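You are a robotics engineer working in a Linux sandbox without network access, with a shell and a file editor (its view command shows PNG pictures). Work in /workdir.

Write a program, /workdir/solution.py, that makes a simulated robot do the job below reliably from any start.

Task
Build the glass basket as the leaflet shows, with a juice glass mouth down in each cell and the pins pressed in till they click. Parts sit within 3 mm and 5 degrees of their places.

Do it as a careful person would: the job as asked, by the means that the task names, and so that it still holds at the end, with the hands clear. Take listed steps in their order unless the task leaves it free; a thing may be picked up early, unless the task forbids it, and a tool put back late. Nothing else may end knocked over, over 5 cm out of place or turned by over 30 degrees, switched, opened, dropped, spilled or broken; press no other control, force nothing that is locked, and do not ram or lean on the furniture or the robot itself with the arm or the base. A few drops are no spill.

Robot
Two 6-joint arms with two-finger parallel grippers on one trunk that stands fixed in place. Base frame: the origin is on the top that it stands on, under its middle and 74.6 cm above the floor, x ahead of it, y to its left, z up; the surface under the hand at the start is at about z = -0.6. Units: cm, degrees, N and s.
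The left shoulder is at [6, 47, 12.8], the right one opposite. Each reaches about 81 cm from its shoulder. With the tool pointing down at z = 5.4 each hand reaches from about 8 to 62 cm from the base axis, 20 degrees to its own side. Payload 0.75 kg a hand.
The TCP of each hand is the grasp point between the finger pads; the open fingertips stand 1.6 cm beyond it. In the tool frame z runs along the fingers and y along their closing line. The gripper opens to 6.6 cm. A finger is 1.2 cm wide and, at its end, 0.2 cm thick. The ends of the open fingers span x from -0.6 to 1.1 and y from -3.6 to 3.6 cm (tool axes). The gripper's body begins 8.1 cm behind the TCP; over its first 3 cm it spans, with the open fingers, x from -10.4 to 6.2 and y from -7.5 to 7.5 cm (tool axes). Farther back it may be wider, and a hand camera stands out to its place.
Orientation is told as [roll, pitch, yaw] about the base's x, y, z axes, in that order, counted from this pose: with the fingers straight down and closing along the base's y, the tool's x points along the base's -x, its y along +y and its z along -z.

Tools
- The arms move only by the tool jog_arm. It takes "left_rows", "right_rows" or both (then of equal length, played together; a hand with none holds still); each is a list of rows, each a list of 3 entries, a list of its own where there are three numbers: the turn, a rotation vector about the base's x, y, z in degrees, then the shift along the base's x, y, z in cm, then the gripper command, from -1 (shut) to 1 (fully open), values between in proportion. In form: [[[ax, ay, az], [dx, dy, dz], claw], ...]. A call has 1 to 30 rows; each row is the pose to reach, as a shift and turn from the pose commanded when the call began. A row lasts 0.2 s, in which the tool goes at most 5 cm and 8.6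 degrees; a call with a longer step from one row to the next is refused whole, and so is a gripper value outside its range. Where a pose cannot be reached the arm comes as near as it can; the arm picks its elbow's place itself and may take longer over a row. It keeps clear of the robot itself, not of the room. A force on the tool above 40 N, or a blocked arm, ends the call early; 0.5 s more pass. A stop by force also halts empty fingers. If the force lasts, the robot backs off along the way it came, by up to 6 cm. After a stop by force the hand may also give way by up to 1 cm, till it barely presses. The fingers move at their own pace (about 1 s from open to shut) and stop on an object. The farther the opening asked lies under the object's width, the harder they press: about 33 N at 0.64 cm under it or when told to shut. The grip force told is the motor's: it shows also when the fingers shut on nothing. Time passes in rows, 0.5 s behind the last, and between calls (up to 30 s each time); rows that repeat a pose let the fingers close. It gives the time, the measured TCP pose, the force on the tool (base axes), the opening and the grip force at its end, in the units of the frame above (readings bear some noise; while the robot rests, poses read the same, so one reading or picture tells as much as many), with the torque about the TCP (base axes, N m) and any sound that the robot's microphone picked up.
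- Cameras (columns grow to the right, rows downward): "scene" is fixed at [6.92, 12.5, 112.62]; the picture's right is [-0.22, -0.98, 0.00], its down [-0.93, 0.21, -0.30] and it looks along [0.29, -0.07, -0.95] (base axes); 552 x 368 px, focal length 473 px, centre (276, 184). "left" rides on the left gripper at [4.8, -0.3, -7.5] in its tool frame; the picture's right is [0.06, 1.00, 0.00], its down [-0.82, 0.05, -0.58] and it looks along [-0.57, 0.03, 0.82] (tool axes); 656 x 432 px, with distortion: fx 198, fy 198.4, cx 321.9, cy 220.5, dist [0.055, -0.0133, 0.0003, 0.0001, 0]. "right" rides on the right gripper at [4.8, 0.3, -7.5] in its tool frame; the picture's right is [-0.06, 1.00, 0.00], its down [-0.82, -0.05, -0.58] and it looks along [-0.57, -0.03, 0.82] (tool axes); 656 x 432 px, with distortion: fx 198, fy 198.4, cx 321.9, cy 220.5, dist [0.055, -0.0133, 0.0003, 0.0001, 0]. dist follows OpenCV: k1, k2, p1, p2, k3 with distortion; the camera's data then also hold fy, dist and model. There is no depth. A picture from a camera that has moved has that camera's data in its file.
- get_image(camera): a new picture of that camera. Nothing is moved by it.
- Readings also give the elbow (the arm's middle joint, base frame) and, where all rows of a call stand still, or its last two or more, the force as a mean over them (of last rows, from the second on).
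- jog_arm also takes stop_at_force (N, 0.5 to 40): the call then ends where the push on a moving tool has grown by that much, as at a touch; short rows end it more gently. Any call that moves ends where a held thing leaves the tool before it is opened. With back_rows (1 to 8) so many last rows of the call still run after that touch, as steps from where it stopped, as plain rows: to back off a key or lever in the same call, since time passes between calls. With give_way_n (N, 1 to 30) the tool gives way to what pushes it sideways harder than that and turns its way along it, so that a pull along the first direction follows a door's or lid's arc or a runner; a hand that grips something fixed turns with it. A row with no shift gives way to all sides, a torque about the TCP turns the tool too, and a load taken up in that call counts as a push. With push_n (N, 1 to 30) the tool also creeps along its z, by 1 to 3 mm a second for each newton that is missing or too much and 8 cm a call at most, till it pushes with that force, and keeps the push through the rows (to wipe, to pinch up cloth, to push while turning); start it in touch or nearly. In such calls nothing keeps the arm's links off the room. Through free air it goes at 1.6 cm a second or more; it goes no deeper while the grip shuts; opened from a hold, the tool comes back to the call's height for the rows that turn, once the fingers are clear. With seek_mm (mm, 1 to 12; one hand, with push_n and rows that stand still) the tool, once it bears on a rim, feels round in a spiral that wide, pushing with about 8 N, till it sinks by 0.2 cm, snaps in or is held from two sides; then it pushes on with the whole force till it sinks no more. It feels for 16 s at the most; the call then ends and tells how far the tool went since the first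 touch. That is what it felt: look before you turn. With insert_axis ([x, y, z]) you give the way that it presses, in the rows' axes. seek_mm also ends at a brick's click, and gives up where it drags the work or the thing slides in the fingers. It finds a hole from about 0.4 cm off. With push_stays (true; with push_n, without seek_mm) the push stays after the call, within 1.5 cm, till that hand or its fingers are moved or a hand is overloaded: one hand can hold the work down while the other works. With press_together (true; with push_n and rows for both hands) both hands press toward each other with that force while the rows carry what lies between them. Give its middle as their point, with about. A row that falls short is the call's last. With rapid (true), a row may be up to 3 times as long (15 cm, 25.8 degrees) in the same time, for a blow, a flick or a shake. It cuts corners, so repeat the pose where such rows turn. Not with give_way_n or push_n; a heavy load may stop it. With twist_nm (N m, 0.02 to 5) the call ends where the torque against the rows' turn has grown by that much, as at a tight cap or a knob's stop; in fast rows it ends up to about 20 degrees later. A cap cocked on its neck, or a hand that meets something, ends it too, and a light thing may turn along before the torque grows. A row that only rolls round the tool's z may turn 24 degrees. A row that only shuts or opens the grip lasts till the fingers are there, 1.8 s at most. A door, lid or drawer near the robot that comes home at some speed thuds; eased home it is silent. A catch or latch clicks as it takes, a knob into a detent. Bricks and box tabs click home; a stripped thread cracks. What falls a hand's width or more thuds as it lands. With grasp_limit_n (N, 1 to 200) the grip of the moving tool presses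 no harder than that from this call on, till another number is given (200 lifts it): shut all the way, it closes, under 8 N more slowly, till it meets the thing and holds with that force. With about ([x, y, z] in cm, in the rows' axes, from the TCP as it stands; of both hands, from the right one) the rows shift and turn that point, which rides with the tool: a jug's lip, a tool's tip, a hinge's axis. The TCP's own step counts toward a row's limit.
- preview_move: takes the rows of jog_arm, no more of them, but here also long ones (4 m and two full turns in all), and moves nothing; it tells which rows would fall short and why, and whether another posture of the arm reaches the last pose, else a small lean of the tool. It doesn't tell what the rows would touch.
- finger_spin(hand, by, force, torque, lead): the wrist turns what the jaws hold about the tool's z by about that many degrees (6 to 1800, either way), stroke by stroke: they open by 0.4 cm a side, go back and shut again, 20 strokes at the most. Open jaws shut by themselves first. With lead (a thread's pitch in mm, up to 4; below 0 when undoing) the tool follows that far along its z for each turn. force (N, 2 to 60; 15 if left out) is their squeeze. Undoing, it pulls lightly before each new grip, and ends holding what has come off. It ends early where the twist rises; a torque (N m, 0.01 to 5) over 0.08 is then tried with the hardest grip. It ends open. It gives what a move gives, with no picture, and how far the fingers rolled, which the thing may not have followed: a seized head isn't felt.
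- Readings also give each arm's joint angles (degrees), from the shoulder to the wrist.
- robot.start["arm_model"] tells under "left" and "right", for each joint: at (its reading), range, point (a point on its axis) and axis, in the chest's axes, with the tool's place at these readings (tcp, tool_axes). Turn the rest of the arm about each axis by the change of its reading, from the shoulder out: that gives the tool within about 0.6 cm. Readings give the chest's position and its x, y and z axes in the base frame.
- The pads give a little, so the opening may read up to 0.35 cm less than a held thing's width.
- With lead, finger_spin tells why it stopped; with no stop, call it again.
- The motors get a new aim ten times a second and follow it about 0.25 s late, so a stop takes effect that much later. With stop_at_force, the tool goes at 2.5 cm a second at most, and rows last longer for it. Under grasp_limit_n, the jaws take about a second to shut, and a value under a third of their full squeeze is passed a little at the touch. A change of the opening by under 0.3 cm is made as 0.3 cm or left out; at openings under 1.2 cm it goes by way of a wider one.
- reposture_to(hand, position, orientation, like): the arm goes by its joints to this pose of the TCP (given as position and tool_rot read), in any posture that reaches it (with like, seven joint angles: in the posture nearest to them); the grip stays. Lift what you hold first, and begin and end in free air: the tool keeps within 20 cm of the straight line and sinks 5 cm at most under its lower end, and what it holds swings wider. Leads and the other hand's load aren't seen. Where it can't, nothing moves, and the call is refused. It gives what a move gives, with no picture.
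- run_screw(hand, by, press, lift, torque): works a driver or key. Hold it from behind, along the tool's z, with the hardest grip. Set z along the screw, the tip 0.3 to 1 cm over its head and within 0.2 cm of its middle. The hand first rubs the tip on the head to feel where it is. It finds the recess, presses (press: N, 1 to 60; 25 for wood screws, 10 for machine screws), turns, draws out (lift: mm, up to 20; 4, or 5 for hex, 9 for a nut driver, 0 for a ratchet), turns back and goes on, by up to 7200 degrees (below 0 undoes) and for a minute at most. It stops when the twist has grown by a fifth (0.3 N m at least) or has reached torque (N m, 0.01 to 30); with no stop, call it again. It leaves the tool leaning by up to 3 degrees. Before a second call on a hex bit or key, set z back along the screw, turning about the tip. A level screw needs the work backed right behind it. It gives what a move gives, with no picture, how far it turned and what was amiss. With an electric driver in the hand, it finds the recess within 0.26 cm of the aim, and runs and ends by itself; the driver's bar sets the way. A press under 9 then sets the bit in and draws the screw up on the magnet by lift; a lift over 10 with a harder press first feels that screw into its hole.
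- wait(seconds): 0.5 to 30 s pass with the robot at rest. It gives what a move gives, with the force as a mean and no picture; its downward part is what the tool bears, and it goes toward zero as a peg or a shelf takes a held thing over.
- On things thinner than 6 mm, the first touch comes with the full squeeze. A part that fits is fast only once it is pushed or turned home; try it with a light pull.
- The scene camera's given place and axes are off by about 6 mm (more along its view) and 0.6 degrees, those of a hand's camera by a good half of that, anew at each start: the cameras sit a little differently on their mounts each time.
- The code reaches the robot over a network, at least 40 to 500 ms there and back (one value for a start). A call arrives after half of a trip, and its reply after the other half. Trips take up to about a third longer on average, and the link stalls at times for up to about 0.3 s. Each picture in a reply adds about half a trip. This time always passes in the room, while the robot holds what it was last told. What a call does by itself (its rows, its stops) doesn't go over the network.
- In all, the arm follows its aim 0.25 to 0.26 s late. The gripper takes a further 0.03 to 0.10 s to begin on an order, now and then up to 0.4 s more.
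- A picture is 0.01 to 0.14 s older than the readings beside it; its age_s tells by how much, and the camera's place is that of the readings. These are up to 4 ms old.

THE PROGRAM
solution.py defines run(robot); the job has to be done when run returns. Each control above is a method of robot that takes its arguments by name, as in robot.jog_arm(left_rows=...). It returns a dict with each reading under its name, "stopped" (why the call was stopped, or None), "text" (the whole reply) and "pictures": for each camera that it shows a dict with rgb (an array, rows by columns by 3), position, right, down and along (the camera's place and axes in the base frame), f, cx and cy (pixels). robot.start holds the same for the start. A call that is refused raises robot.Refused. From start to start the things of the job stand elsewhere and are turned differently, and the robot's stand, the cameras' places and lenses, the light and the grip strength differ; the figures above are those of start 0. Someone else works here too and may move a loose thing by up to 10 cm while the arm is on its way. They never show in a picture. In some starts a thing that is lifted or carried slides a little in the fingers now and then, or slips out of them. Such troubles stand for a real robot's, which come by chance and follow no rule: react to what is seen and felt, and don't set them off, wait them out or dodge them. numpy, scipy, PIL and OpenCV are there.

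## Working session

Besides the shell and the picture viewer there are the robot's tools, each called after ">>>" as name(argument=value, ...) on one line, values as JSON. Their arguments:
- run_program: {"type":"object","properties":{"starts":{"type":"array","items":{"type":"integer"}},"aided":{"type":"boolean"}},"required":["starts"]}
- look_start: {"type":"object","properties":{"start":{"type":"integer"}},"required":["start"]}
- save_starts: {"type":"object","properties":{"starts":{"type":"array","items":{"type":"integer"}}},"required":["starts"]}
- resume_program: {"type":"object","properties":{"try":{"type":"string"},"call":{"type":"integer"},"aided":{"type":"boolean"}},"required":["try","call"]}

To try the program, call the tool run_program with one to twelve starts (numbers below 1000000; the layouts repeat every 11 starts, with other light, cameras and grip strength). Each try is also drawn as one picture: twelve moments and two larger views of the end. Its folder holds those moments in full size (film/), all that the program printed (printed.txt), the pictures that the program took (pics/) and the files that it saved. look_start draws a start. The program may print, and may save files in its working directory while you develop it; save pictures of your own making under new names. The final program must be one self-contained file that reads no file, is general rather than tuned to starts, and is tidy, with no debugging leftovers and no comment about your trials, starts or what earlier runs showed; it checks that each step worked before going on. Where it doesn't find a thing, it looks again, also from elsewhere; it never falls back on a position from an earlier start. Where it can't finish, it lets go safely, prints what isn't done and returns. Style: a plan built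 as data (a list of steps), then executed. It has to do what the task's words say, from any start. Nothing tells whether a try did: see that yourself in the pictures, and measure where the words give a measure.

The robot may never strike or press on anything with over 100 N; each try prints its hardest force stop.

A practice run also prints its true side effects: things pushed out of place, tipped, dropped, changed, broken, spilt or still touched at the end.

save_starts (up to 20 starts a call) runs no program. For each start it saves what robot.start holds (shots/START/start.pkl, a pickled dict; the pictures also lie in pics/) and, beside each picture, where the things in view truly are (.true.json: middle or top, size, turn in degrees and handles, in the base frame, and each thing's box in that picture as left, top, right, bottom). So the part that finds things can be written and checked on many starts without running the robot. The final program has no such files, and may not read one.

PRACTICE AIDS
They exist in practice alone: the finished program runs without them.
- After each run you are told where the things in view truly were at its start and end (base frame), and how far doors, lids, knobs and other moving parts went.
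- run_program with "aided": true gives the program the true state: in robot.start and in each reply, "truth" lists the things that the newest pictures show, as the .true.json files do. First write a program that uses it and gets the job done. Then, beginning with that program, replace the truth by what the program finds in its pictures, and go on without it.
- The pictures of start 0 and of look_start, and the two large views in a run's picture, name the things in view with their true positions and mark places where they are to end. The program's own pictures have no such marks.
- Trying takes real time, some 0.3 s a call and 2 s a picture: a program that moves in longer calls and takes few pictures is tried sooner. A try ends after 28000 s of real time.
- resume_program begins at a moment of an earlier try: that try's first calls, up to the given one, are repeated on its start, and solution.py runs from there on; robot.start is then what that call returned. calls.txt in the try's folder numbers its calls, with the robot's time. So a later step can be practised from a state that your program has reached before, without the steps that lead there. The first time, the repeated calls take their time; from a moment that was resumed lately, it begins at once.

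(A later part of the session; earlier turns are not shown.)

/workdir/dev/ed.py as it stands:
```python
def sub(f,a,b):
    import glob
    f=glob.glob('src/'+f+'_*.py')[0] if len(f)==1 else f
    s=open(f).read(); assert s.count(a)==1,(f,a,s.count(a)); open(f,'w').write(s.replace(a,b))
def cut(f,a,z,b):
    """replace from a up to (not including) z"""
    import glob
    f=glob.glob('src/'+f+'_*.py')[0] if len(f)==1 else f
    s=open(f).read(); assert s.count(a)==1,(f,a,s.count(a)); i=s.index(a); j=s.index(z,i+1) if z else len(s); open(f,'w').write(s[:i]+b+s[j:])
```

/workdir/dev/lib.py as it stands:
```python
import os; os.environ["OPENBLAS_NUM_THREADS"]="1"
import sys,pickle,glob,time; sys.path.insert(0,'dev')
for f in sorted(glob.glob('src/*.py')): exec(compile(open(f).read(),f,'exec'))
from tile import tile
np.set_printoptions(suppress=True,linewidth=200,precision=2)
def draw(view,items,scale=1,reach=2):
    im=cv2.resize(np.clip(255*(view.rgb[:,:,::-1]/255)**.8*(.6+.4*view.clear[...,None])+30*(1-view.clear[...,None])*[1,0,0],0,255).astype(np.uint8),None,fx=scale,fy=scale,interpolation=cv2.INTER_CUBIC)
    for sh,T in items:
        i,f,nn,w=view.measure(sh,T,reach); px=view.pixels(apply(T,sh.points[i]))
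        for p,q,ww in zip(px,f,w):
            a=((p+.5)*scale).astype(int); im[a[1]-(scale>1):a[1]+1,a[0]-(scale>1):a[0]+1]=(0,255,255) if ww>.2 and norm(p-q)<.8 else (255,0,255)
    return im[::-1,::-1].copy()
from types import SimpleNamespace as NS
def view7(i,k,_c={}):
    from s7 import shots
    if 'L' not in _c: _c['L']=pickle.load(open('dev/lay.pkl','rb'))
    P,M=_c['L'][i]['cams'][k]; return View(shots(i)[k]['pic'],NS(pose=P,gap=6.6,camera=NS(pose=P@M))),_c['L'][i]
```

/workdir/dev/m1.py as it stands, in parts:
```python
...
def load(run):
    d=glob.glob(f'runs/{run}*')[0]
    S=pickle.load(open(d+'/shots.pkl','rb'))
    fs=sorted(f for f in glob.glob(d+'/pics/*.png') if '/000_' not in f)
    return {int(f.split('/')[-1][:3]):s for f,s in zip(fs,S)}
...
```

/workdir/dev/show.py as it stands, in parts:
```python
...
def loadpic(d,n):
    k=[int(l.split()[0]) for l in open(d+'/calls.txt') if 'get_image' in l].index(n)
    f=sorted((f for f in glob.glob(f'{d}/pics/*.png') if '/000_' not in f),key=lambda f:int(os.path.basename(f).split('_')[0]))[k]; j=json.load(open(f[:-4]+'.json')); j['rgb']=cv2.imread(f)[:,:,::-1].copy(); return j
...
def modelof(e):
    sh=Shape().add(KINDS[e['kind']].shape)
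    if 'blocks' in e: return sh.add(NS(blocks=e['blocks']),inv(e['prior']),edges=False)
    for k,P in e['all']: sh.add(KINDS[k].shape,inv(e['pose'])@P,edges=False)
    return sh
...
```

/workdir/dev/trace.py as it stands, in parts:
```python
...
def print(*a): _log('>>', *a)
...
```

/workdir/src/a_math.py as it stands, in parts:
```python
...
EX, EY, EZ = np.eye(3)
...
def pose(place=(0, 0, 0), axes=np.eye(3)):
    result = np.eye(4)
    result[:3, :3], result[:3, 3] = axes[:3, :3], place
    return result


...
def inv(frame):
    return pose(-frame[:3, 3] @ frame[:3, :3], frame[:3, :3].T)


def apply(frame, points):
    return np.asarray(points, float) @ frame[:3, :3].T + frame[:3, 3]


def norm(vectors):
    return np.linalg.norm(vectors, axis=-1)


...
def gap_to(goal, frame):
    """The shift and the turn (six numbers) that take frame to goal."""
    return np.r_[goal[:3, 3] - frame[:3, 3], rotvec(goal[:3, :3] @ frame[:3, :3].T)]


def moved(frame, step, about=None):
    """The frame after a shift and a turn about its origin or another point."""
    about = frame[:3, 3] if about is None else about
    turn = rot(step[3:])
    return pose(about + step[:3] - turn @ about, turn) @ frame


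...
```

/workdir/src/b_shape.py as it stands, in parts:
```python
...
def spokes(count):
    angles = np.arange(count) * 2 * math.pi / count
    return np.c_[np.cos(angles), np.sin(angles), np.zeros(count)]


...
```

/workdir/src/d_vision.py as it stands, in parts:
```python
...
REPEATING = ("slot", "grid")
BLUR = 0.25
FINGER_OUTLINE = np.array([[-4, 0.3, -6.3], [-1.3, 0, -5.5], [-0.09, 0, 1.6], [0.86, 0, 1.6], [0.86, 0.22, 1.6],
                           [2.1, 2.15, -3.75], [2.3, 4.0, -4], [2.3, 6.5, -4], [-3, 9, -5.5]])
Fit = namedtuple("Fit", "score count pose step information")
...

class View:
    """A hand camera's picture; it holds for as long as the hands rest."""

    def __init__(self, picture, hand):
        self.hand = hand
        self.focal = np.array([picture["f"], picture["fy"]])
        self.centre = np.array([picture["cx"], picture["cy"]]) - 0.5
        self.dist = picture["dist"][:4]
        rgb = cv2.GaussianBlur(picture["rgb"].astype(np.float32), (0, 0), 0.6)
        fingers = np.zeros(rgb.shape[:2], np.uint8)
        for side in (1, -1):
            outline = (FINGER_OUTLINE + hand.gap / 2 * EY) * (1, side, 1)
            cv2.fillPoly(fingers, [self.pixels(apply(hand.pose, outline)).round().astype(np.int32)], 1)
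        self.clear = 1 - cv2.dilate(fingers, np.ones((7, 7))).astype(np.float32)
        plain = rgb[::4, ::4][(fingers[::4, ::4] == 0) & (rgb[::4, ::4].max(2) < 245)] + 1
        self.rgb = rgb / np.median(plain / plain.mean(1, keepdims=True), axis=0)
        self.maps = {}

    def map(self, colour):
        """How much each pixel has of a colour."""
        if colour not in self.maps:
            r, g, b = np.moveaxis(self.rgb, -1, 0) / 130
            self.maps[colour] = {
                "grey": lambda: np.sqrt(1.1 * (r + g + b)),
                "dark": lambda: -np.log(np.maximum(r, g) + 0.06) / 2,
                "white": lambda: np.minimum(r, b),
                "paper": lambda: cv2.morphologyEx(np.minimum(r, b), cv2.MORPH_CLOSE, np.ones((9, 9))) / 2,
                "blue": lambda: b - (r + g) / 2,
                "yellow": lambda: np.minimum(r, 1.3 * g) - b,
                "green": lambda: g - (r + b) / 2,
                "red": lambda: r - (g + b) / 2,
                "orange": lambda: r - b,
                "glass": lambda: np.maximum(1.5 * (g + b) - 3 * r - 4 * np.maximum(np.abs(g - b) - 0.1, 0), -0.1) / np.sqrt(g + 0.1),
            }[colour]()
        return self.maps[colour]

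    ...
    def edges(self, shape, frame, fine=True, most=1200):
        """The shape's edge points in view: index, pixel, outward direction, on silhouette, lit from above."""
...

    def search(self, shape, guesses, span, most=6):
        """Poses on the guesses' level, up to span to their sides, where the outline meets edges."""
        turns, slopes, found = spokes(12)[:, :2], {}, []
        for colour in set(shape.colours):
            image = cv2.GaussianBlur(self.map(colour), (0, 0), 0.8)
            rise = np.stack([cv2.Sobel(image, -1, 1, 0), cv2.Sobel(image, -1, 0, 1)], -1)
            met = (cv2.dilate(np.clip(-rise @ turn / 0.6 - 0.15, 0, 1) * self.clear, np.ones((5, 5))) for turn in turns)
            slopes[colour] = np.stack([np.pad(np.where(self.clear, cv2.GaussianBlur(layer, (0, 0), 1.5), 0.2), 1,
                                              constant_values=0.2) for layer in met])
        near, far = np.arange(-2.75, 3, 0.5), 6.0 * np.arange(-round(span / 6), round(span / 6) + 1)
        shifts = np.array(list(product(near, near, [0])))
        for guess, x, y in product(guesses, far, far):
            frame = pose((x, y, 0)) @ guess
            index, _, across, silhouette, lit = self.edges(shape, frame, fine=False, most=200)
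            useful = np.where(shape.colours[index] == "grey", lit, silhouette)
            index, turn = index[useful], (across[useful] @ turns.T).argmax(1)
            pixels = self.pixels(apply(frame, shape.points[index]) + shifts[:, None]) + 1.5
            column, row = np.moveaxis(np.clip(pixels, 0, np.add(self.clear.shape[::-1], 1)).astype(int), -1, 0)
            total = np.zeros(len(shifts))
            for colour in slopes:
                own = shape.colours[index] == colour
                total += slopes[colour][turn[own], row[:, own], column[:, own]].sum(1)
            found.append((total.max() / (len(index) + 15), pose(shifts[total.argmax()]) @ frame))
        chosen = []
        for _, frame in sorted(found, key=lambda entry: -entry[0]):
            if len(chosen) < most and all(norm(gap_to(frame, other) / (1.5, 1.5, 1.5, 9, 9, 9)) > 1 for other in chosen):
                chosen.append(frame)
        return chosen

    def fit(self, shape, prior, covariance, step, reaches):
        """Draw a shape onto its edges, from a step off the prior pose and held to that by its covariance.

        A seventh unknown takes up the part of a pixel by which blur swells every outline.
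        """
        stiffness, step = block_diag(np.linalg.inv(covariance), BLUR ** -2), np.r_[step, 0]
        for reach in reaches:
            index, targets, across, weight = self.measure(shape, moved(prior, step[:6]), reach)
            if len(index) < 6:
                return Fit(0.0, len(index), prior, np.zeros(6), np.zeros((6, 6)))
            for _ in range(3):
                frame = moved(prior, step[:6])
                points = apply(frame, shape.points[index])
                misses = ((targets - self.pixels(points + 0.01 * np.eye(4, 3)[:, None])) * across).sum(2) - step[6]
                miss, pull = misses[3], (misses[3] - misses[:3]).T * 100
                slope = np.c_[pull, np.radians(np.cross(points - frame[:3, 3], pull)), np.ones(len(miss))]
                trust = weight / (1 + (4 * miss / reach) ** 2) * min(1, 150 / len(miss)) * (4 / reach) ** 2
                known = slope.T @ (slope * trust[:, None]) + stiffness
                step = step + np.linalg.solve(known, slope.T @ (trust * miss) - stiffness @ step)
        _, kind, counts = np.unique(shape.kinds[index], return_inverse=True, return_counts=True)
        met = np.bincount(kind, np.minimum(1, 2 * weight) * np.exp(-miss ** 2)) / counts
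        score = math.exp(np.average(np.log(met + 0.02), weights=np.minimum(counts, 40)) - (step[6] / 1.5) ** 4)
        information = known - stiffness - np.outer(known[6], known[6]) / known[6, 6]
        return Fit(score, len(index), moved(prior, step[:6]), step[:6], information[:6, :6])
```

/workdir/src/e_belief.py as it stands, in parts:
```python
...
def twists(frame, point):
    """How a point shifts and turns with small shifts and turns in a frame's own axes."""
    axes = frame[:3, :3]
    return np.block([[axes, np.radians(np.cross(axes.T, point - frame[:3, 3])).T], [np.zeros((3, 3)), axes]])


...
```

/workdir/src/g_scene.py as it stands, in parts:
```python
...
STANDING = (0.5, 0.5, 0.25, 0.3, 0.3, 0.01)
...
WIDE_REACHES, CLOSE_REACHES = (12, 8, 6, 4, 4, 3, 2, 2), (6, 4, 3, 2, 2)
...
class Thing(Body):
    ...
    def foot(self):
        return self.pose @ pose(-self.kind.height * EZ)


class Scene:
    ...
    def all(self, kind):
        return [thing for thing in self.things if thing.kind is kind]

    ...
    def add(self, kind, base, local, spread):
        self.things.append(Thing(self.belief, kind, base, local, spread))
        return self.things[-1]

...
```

View /workdir/v/a.png

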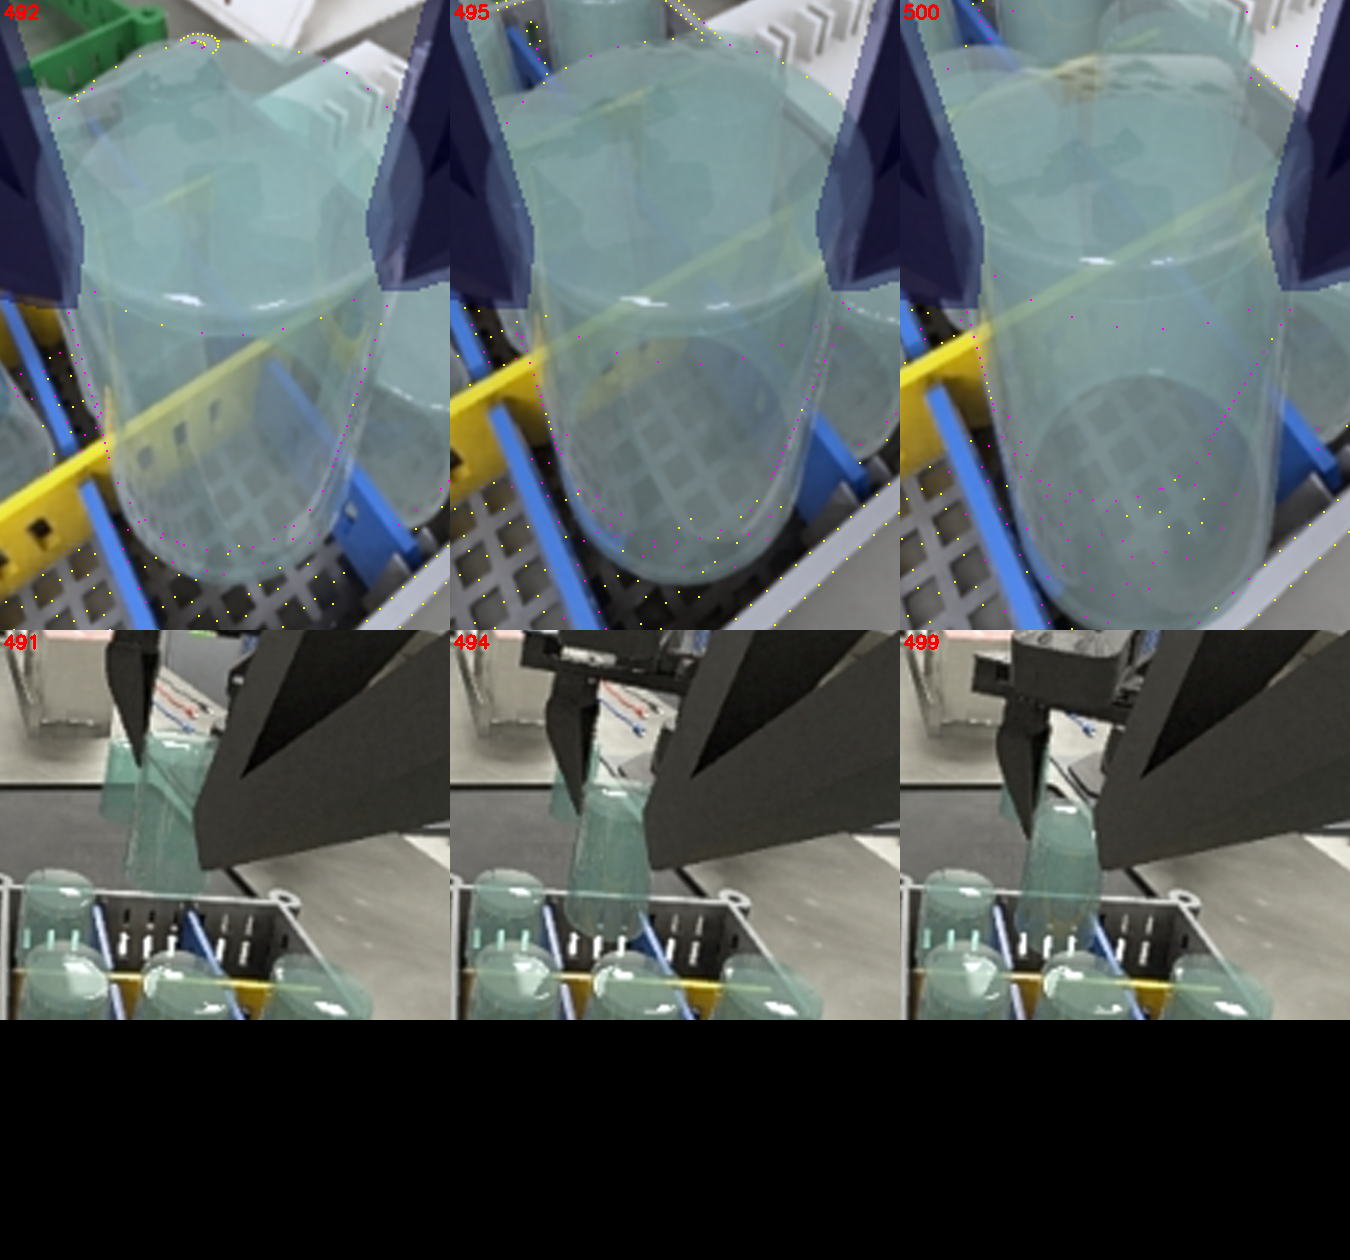

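```bash
cd /workdir && nproc && cat > dev/g1.py <<'E'
from show import *
def cases(pattern,test):
    for d in sorted(glob.glob('runs/'+pattern)):
        for e in pickle.load(open(d+'/trace.pkl','rb'))['fits']:
            if test(e): yield d,e
def held(e): return norm((inv(e['tool0'])@e['prior'])[:3,3])<2 and e['gap']<5.6
def view0(d,e): return View(loadpic(d,e['n']),NS(pose=e['tool0'],gap=e['gap'],camera=NS(pose=e['cam0'])))
if __name__=='__main__':
    C=list(cases('013*',lambda e:e['kind']=='glass' and held(e)))
    s=np.array([e['score'] for d,e in C]); print(len(C),np.percentile(s,[0,5,10,25,50,75,100]))
    ims=[]
    for k in [i for i,(d,e) in enumerate(C) if (d[-1],e['n'])==('0',492)]+list(np.linspace(50,len(C)-1,7).astype(int)):
        d,e=C[k]; v=view0(d,e); g=v.map('glass'); m=(g>.35)&(v.clear>0); c=np.median(v.rgb[m],0); print(d,e['n'],round(e['score'],2),c,np.percentile(v.rgb[m][:,1],[10,90]))
        crop=lambda a:a[::-1,::-1][160:370,255:415]
        col=[crop(v.rgb[...,::-1]),crop(np.dstack([g*200+30]*3)),crop(np.dstack([255-norm(v.rgb-c*.9)*2]*3))]
        ims.append(np.vstack(col).clip(0,255).astype(np.uint8))
    cv2.imwrite('v/a.png',np.hstack(ims))
E
python3 dev/g1.py
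```

```text
2
212 [0.11 0.21 0.27 0.35 0.45 0.57 0.86]
runs/013_start0 492 0.17 [113.58 141.83 143.95] [101.7  159.73]
runs/013_start1 353 0.34 [ 88.38 112.03 113.69] [ 85.81 129.48]
runs/013_start3 249 0.6 [ 83.27 104.67 105.22] [ 68.89 118.11]
runs/013_start3 525 0.4 [ 83.42 104.29 105.75] [ 78.09 117.85]
runs/013_start4 433 0.51 [ 98.69 123.68 123.07] [ 88.35 144.85]
runs/013_start5 390 0.53 [ 81.9  103.01 101.62] [ 77.97 125.81]
runs/013_start8 239 0.43 [ 87.12 112.35 112.37] [ 75.68 135.47]
runs/013_start8 517 0.52 [ 86.73 110.3  111.7 ] [ 79.91 124.77]
```

View /workdir/v/a.png

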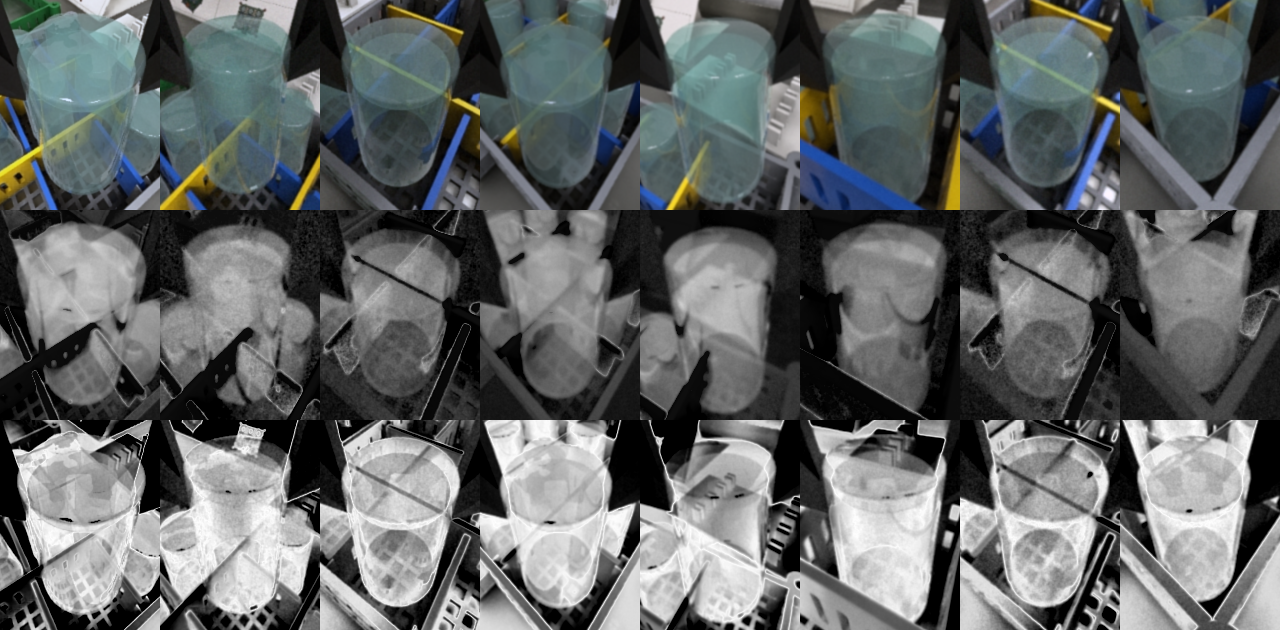

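```bash
cd /workdir && cat > /tmp/e.py <<'E'
import sys; sys.path.insert(0,'dev')
from ed import *
cut('d','    def search(self','    def fit(self','''    def slopes(self, colour):
        """For each of twelve directions, whether a colour's map falls that way at or near each pixel."""
        if colour not in self.falls:
            image = cv2.GaussianBlur(self.map(colour), (0, 0), 0.8)
            rise = np.stack([cv2.Sobel(image, -1, 1, 0), cv2.Sobel(image, -1, 0, 1)], -1)
            met = (cv2.dilate(np.clip(-rise @ turn / 0.6 - 0.15, 0, 1) * self.clear, np.ones((5, 5))) for turn in TURNS)
            self.falls[colour] = np.stack([np.pad(np.where(self.clear, cv2.GaussianBlur(layer, (0, 0), 1.5), 0.2), 1,
                                                  constant_values=0.2) for layer in met])
        return self.falls[colour]

    def rate(self, shape, frame, steps):
        """Roughly how well the outline meets edges, after each of many steps off a pose."""
        index, _, across, silhouette, lit = self.edges(shape, frame, fine=False, most=200)
        useful = np.where(shape.colours[index] == "grey", lit, silhouette)
        index, turn = index[useful], (across[useful] @ TURNS.T).argmax(1)
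        axes = Rotation.from_rotvec(steps[:, 3:], degrees=True).as_matrix() @ frame[:3, :3]
        pixels = self.pixels(shape.points[index] @ axes.transpose(0, 2, 1) + frame[:3, 3] + steps[:, None, :3]) + 1.5
        column, row = np.moveaxis(np.clip(pixels, 0, np.add(self.clear.shape[::-1], 1)).astype(int), -1, 0)
        total = np.zeros(len(steps))
        for colour in set(shape.colours[index]):
            own = shape.colours[index] == colour
            total += self.slopes(colour)[turn[own], row[:, own], column[:, own]].sum(1)
        return total / (len(index) + 15)

    def search(self, shape, guesses, span, most):
        """Poses on the guesses' level, up to span to their sides, where the outline meets edges."""
        near, far = np.arange(-2.75, 3, 0.5), 6.0 * np.arange(-round(span / 6), round(span / 6) + 1)
        steps, found = np.pad(list(product(near, near)), ((0, 0), (0, 4))), []
        for guess, x, y in product(guesses, far, far):
            frame = pose((x, y, 0)) @ guess
            rates = self.rate(shape, frame, steps)
            found.append((rates.max(), moved(frame, steps[rates.argmax()])))
        chosen = []
        for _, frame in sorted(found, key=lambda entry: -entry[0]):
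            if len(chosen) < most and all(norm(gap_to(frame, other) / (1.5, 1.5, 1.5, 9, 9, 9)) > 1 for other in chosen):
                chosen.append(frame)
        return chosen

''')
sub('d','self.maps = {}','self.maps, self.falls = {}, {}')
sub('d','BLUR = 0.25\n','BLUR = 0.25\nTURNS = spokes(12)[:, :2].astype(np.float32)\n')
E
python3 /tmp/e.py; cat > dev/g2.py <<'E'
from g1 import *
C=list(cases('013*',lambda e:e['kind']=='glass' and held(e)))
C=[c for k,c in enumerate(C) if k%4==0 or (c[0][-1]=='0' and 490<c[1]['n']<516)]
def variants(v):
    r,g,b=np.moveaxis(v.rgb,-1,0)/130
    old=v.map('glass'); L=(r+g+b)/3; Lc=np.median(L[(old>.35)&(v.clear>0)&(L>.4)])
    raw=(1.5*(g+b)-3*r-4*np.maximum(np.abs(g-b)-0.1,0))
    mn=3*(np.minimum(g,b)-r)-2.5*np.maximum(np.abs(g-b)-.05,0)
    return dict(old=old,noclip=raw/np.sqrt(g+.1),mn=mn,mnL=mn-.7*np.abs(L-Lc),half=.6*mn-.7*np.abs(L-Lc),halfL1=.6*mn-.7*np.abs(L-.9),dist=-norm(v.rgb/130-Lc*np.array([.86,1.07,1.07])).astype(np.float32))
res={}
for d,e in C:
    v=view0(d,e); sh=modelof(e); P=e['prior']
    S=twists(e['tool0']@pose(1.2*EZ),P[:3,3])*(.3,.05,.3,1.2,5,.7); D=S@S.T+1e-6*np.eye(6)
    steps=np.random.default_rng(0).multivariate_normal(np.zeros(6),3*D,1500)
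    for k,m in variants(v).items():
        v.maps['glass']=m.astype(np.float32); v.falls={}
        rt=v.rate(sh,P,steps); fits=[v.fit(sh,P,D,steps[i],CLOSE_REACHES) for i in np.argsort(-rt)[:4]]+[v.fit(sh,P,D,s,CLOSE_REACHES) for s in steps[:6]]
        b=max(fits[:4],key=lambda f:f.score); foot=lambda f:apply(f.pose,-9*EZ)
        f2=max([f.score for f in fits if norm(foot(f)-foot(b))>.5]+[0])
        res.setdefault(k,[]).append((b.score,f2,foot(b),b.pose))
med=np.median([[r[2] for r in R] for R in res.values()],0)
for k,R in res.items():
    s=np.array([r[:2] for r in R]); err=norm(np.array([r[2] for r in R])-med)
    print(k,'score',np.percentile(s[:,0],[0,10,50]),'false',np.percentile(s[:,1],[50,90,100]),'margin',np.percentile(s[:,0]-s[:,1],[5,25,50]),'err',np.percentile(err,[50,90,97]),(err>.4).sum(),len(err))
pickle.dump(res,open('/tmp/g2.pkl','wb'))
E
time python3 dev/g2.py
```

```text
old score [0.26 0.37 0.52] false [0.38 0.51 0.58] margin [0.   0.08 0.14] err [0.07 0.33 1.01] 5 56
noclip score [0.25 0.38 0.55] false [0.4  0.52 0.58] margin [-0.03  0.09  0.15] err [0.06 0.46 0.79] 7 56
mn score [0.29 0.38 0.58] false [0.43 0.5  0.54] margin [0.01 0.07 0.16] err [0.04 0.17 0.98] 3 56
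mnL score [0.35 0.43 0.7 ] false [0.45 0.55 0.59] margin [-0.    0.2   0.26] err [0.01 0.04 0.14] 1 56
half score [0.35 0.49 0.7 ] false [0.4  0.54 0.59] margin [0.04 0.24 0.31] err [0.01 0.05 0.25] 1 56
halfL1 score [0.38 0.51 0.72] false [0.45 0.58 0.63] margin [0.08 0.23 0.28] err [0.01 0.11 0.28] 1 56
dist score [0.44 0.58 0.76] false [0.4  0.53 0.57] margin [0.13 0.28 0.35] err [0.02 0.25 0.44] 3 56
real	0m52.008s
user	0m49.474s
sys	0m2.433s
```

```bash
cd /workdir && cat > dev/g2.py <<'E'
from g1 import *
A=list(cases('013*',lambda e:e['kind']=='glass'))
far=lambda e:norm((inv(e['tool0'])@e['prior'])[:3,3])
sets=dict(held=[c for c in A if held(c[1])][1::3],tray=[c for c in A if not held(c[1]) and c[1]['prior'][1,3]<-15 and c[1]['ok']][::10],
  watch=[c for c in A if far(c[1])>12 and c[1]['prior'][1,3]>-12][::6],placed=[c for c in A if not held(c[1]) and far(c[1])<12 and c[1]['prior'][1,3]>-12 and c[1]['prior'][2,3]<12])
def variants(v):
    I=v.rgb/130; L=I.mean(2); old=v.map('glass'); Lc=np.median(L[(old>.35)&(v.clear>0)&(L>.4)])
    def dist(Lc,a,b):
        d=I-Lc*np.array([.85,1.075,1.075],np.float32); m=d.mean(2,keepdims=True); return -norm(a*m+b*(d-m))
    return dict(old=old,d11=dist(Lc,1,1),d72=dist(Lc,.7,2),d53=dist(Lc,.5,3),f11=dist(.85,1,1),f72=dist(.85,.7,2),sum=.5*old+dist(.85,.6,.6),sumL=.5*old+dist(Lc,.6,.6))
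for name in sys.argv[1:]:
  res={}
  for d,e in sets[name]:
    v=view0(d,e); sh=modelof(e); P=e['prior']
    S=twists(e['tool0']@pose(1.2*EZ),P[:3,3])*(.3,.05,.3,1.2,5,.7); D=S@S.T+1e-6*np.eye(6)
    if name=='watch': D=e['doubt']+np.diag([.3,.3,.3,2,2,.1])**2
    elif name!='held': D=np.diag(STANDING)**2
    steps=np.random.default_rng(0).multivariate_normal(np.zeros(6),3*D,1500)
    for k,m in variants(v).items():
        v.maps['glass']=m.astype(np.float32); v.falls={}
        rt=v.rate(sh,P,steps); fits=[v.fit(sh,P,D,steps[i],CLOSE_REACHES) for i in np.argsort(-rt)[:3]]+[v.fit(sh,P,D,s,CLOSE_REACHES) for s in steps[:5]]
        b=max(fits[:3],key=lambda f:f.score); foot=lambda f:apply(f.pose,-9*EZ)
        f2=max([f.score for f in fits if norm(foot(f)-foot(b))>.5]+[0])
        res.setdefault(k,[]).append((b.score,f2,foot(b),b.pose))
  med=np.median([[r[2] for r in R] for R in res.values()],0); print(name)
  for k,R in res.items():
    s=np.array([r[:2] for r in R]); err=norm(np.array([r[2] for r in R])-med)
    print(' ',k,'score',np.percentile(s[:,0],[0,10,50]),'false',np.percentile(s[:,1],[50,90,100]),'margin',np.percentile(s[:,0]-s[:,1],[5,25,50]),'err',np.percentile(err,[50,90,97]),(err>.4).sum(),len(err))
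E
(python3 dev/g2.py held tray > /tmp/o1 &  python3 dev/g2.py watch placed > /tmp/o2; wait; cat /tmp/o1 /tmp/o2)
```

```text
held
  old score [0.26 0.39 0.52] false [0.41 0.55 0.64] margin [-0.07  0.04  0.14] err [0.12 1.16 1.3 ] 20 71
  d11 score [0.37 0.58 0.75] false [0.41 0.53 0.66] margin [0.04 0.27 0.35] err [0.01 0.1  0.8 ] 4 71
  d72 score [0.31 0.56 0.76] false [0.4  0.54 0.7 ] margin [0.09 0.28 0.33] err [0.01 0.03 0.16] 1 71
  d53 score [0.26 0.43 0.71] false [0.43 0.54 0.65] margin [-0.03  0.23  0.31] err [0.01 0.17 0.75] 6 71
  f11 score [0.36 0.56 0.75] false [0.46 0.58 0.71] margin [0.02 0.22 0.32] err [0.01 0.18 0.84] 7 71
  f72 score [0.39 0.55 0.75] false [0.41 0.55 0.72] margin [0.05 0.25 0.32] err [0.01 0.04 0.43] 3 71
  sum score [0.36 0.53 0.75] false [0.45 0.58 0.73] margin [-0.07  0.21  0.28] err [0.01 0.08 0.56] 5 71
  sumL score [0.33 0.52 0.75] false [0.42 0.57 0.69] margin [0.04 0.25 0.31] err [0.01 0.08 0.25] 1 71
tray
  old score [0.49 0.72 0.85] false [0.11 0.22 0.28] margin [0.5  0.6  0.77] err [0.07 0.16 0.46] 1 26
  d11 score [0.19 0.49 0.72] false [0.18 0.33 0.91] margin [-0.09  0.47  0.62] err [0.03 0.06 0.63] 2 26
  d72 score [0.2  0.48 0.75] false [0.17 0.28 0.35] margin [0.18 0.54 0.66] err [0.02 0.05 0.36] 1 26
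  d53 score [0.39 0.59 0.82] false [0.09 0.26 0.33] margin [0.3  0.6  0.73] err [0.02 0.05 0.36] 1 26
  f11 score [0.18 0.49 0.69] false [0.2  0.31 0.49] margin [0.12 0.42 0.58] err [0.03 0.09 0.39] 1 26
  f72 score [0.21 0.47 0.75] false [0.18 0.28 0.35] margin [0.15 0.53 0.65] err [0.02 0.08 0.37] 1 26
  sum score [0.44 0.62 0.83] false [0.14 0.27 0.29] margin [0.38 0.62 0.7 ] err [0.02 0.09 0.38] 1 26
  sumL score [0.44 0.64 0.84] false [0.16 0.27 0.32] margin [0.4  0.62 0.7 ] err [0.02 0.04 0.37] 1 26
watch
  old score [0.39 0.51 0.67] false [0.53 0.69 0.79] margin [-0.04  0.02  0.16] err [0.23 0.77 1.15] 12 47
  d11 score [0.37 0.45 0.67] false [0.55 0.72 0.79] margin [-0.08  0.01  0.07] err [0.08 1.26 1.84] 11 47
  d72 score [0.32 0.47 0.68] false [0.55 0.73 0.83] margin [-0.1   0.01  0.08] err [0.06 0.77 1.51] 7 47
  d53 score [0.31 0.53 0.71] false [0.46 0.73 0.77] margin [-0.13  0.04  0.23] err [0.09 0.45 1.21] 7 47
  f11 score [0.22 0.51 0.7 ] false [0.53 0.7  0.8 ] margin [-0.08  0.02  0.09] err [0.14 1.2  1.42] 13 47
  f72 score [0.33 0.55 0.72] false [0.51 0.73 0.79] margin [-0.11  0.03  0.12] err [0.12 0.86 1.43] 11 47
  sum score [0.37 0.56 0.74] false [0.51 0.73 0.82] margin [-0.05  0.04  0.15] err [0.11 1.07 1.58] 13 47
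  sumL score [0.36 0.57 0.71] false [0.52 0.75 0.82] margin [-0.08  0.03  0.12] err [0.09 0.61 1.07] 8 47
placed
  old score [0.28 0.34 0.45] false [0.3  0.44 0.51] margin [-0.06  0.07  0.16] err [0.14 0.97 1.17] 21 56
  d11 score [0.39 0.61 0.76] false [0.3  0.48 0.54] margin [0.14 0.3  0.43] err [0.01 0.05 0.12] 0 56
  d72 score [0.31 0.58 0.74] false [0.25 0.46 0.55] margin [0.13 0.29 0.47] err [0.01 0.04 0.07] 0 56
  d53 score [0.31 0.5  0.71] false [0.26 0.47 0.73] margin [0.06 0.28 0.41] err [0.02 0.08 0.34] 2 56
  f11 score [0.39 0.61 0.75] false [0.32 0.54 0.63] margin [0.11 0.28 0.4 ] err [0.01 0.06 0.12] 1 56
  f72 score [0.32 0.59 0.74] false [0.29 0.49 0.62] margin [0.12 0.27 0.46] err [0.01 0.04 0.08] 0 56
  sum score [0.38 0.57 0.75] false [0.29 0.5  0.64] margin [0.08 0.28 0.4 ] err [0.02 0.06 0.2 ] 2 56
  sumL score [0.36 0.58 0.75] false [0.28 0.5  0.56] margin [0.14 0.26 0.41] err [0.02 0.04 0.08] 0 56
```

```bash
cd /workdir && cat > /tmp/e.py <<'E'
import sys; sys.path.insert(0,'dev')
from ed import *
cut('d','                "glass": lambda','            }[colour]()','''                "glass": lambda: glassiness(r, g, b),
''')
sub('d','class View:','''def glassiness(r, g, b):
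    """Glass tints what lies behind it, and draws that toward its own brightness."""
    tint = np.maximum(1.5 * (g + b) - 3 * r - 4 * np.maximum(np.abs(g - b) - 0.1, 0), -0.1) / np.sqrt(g + 0.1)
    level = float(np.median(np.append(g[(tint > 0.35) & (g > 0.43)], 0.9)))
    return 0.5 * tint - 0.6 * np.sqrt((r - 0.79 * level) ** 2 + (g - level) ** 2 + (b - level) ** 2)


class View:''')
E
python3 /tmp/e.py; awk '$1>=648 && $1<=657' runs/013_start5/log.txt | cut -c1-150; awk '$1>=560 && $1<=575' runs/013_start3/log.txt | cut -c1-150;  python3 dev/show.py 013_start8 2 2 692:170,200,500,432 693:170,170,500,402 556:170,170,500,402 538:170,170,500,402
```

```text
648 grip right 6.6 6.57 0.0 moved [-.04 -.02 .13 .18 -.1 -.1]
649 sight left pic649 frame True 0.67 n707 x9 [-0 0 -0 .01 0 0] at [29.7 -.44 11]
650 sight right pic650 frame True 0.58 n602 x9 [-0 .01 0 .05 .01 .06] at [29.7 -.44 11]
650 sight left pic649 pin False 0.00 n0 x9 [0 0 0 0 0 0] at [19.3 -12.7 12.3]
650 sight right pic650 pin False 0.27 n29 x9 [.1 -.09 1.32 -1.26 -.17 -.01] at [19.3 -12.7 12.3]
650 >> pin [0 0 0 0 0 0]
650 == choose pin 0.0 right tip [.34 0 -1.39] tilt 25 skew 0 from [56.1 -16.5 7.53]
651 travel left [41.7 16.6 28.9] off [.19 .01 -.05 .37 .08 .02] q [-26 12 70 -34 86 70]
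652 travel right [56.1 -16.5 11.6] off [.17 -.11 .14 .28 -.75 .03] q [31 31 70 1 52 -3]
653 sight right pic653 rack False 0.40 n428 x9 [-.04 .04 .03 .11 .06 .08] at [48.5 -1.81 -.08]
653 ?? TROUBLE the rack is not where it was
654 travel right [13 -16.4 30.9] off [-.12 .15 .2 -.42 -.18 .2] q [81 -30 110 -5 63 9]
654 == choose pin 0.0 right tip [.34 0 -1.39] tilt 25 skew 0 from [56.1 -16.5 7.53]
655 travel right [56.1 -16.5 11.6] off [.2 -.44 .04 .59 -.08 -.15] q [30 31 70 2 53 -3]
656 sight right pic656 rack False 0.40 n428 x9 [-.02 .06 .03 .11 -.03 .04] at [48.5 -1.81 -.08]
656 ?? TROUBLE the rack is not where it was
657 travel right [13 -16.4 30.9] off [-.05 .11 .06 -.2 -.16 -.04] q [80 -30 111 -5 62 9]
657 cal [-.28 .11 -.13 -.01 -.16 -.27 -.03 .08 .01 -.02] [-.1 .01 .08 -.44 .85 .34 -.02 .12 .08 .05] table -0.11523907342406253 cpu 151.110611281
560 sight left pic560 basket True 0.43 n54 x9 [.03 -.05 .09 .14 -0 -.31] at [27.8 7.72 5.9]
560 sight right pic559 frame True 0.64 n488 x9 [.07 -.03 -.03 .13 .04 -.25] at [27.9 7.79 11.6]
561 slide left [27.5 -3.83 9.73] off [.1 -.01 .08 -.26 -.05 .2] F [.9 -.5 1.3] gap 0.45
562 slide left [27.5 -3.83 8.86] off [.1 -.04 .28 -.17 -.15 -.18] F [1.2 -3.4 10.8] gap 0.45
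563 sight right pic563 basket False 0.37 n61 x9 [.93 -.46 0 .01 -.01 -.89] at [27.8 7.72 5.9]
563 seek right pic563 basket True 0.49 n148 x11 [.94 6.29 -.01 -.01 -.04 -.53] at [28.8 14 5.89]
564 sight left pic564 basket False 0.10 n48 x9 [-.04 -.03 -0 .02 .01 .03] at [28.8 14 5.89]
564 sight right pic563 frame True 0.63 n477 x9 [-.02 0 .08 .18 .13 -.02] at [27.9 7.69 10.1]
564 -- riding frame 0.09 [-.82 -6.33 .08 .02 -.01 .33]
565 grip left 1.35 1.36 0.0 moved [-.03 -.01 -.01 0 -0 -0]
566 slide left [27.6 -3.88 14.1] off [.07 .01 .17 -.09 -.18 .05] F [-3.1 11.8 -3.2] gap 1.36
567 grip left 6.6 6.61 0.0 moved [-.04 -.06 -0 -.19 .11 -.04]
568 sight right pic568 basket False 0.40 n80 x9 [.51 .84 -.04 -.11 -.02 .15] at [28.8 14 5.89]
568 sight right pic568 basket True 0.40 n80 x9 [.51 .84 -.04 -.11 -.02 .15] at [29.3 14.9 5.88]
568 seek right pic568 basket True 0.40 n80 x9 [.51 .84 -.04 -.11 -.02 .15] at [29.3 14.9 5.88]
569 sight left pic569 basket False 0.33 n44 x9 [.07 .19 .06 .09 -.1 .08] at [29.3 14.9 5.88]
569 sight right pic568 frame False 0.17 n449 x9 [-.57 .14 -.54 -1.1 -4.52 -.53] at [29.2 14.9 9.98]
569 >> frame [0 0 0 0 0 0]
569 == choose pin 0.6 left tip [.57 0 -1.23] tilt 45 skew 0 from [48.8 -9.73 6.61]
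570 travel right [13 -1.13 29.9] off [-.23 .04 -.06 -.27 .09 .07] q [85 -2 87 -9 59 14]
571 travel left [48.6 -9.51 10.5] off [-3.2 -1.97 .23 -.25 .43 -2.86] q [-57 49 47 6 38 -9]
572 sight left pic572 rack False 0.07 n354 x9 [.01 -.02 -.01 .01 .02 .38] at [47.7 5.34 -1.02]
572 ?? TROUBLE the rack is not where it was
573 travel left [41.3 31.9 27.9] off [1.31 1.86 .46 .57 -.01 1.79] q [-2 4 82 -37 94 91]
573 == choose pin 0.6 left tip [.57 0 -1.23] tilt 45 skew 0 from [48.8 -9.73 6.61]
574 travel left [48.6 -9.51 10.5] off [1.78 1.79 .76 .04 -1.15 .86] q [-52 48 48 6 37 -7]
575 sight left pic575 rack False 0.09 n345 x9 [.05 -.23 .03 -.09 .05 -.72] at [47.7 5.34 -1.02]
575 ?? TROUBLE the rack is not where it was
```

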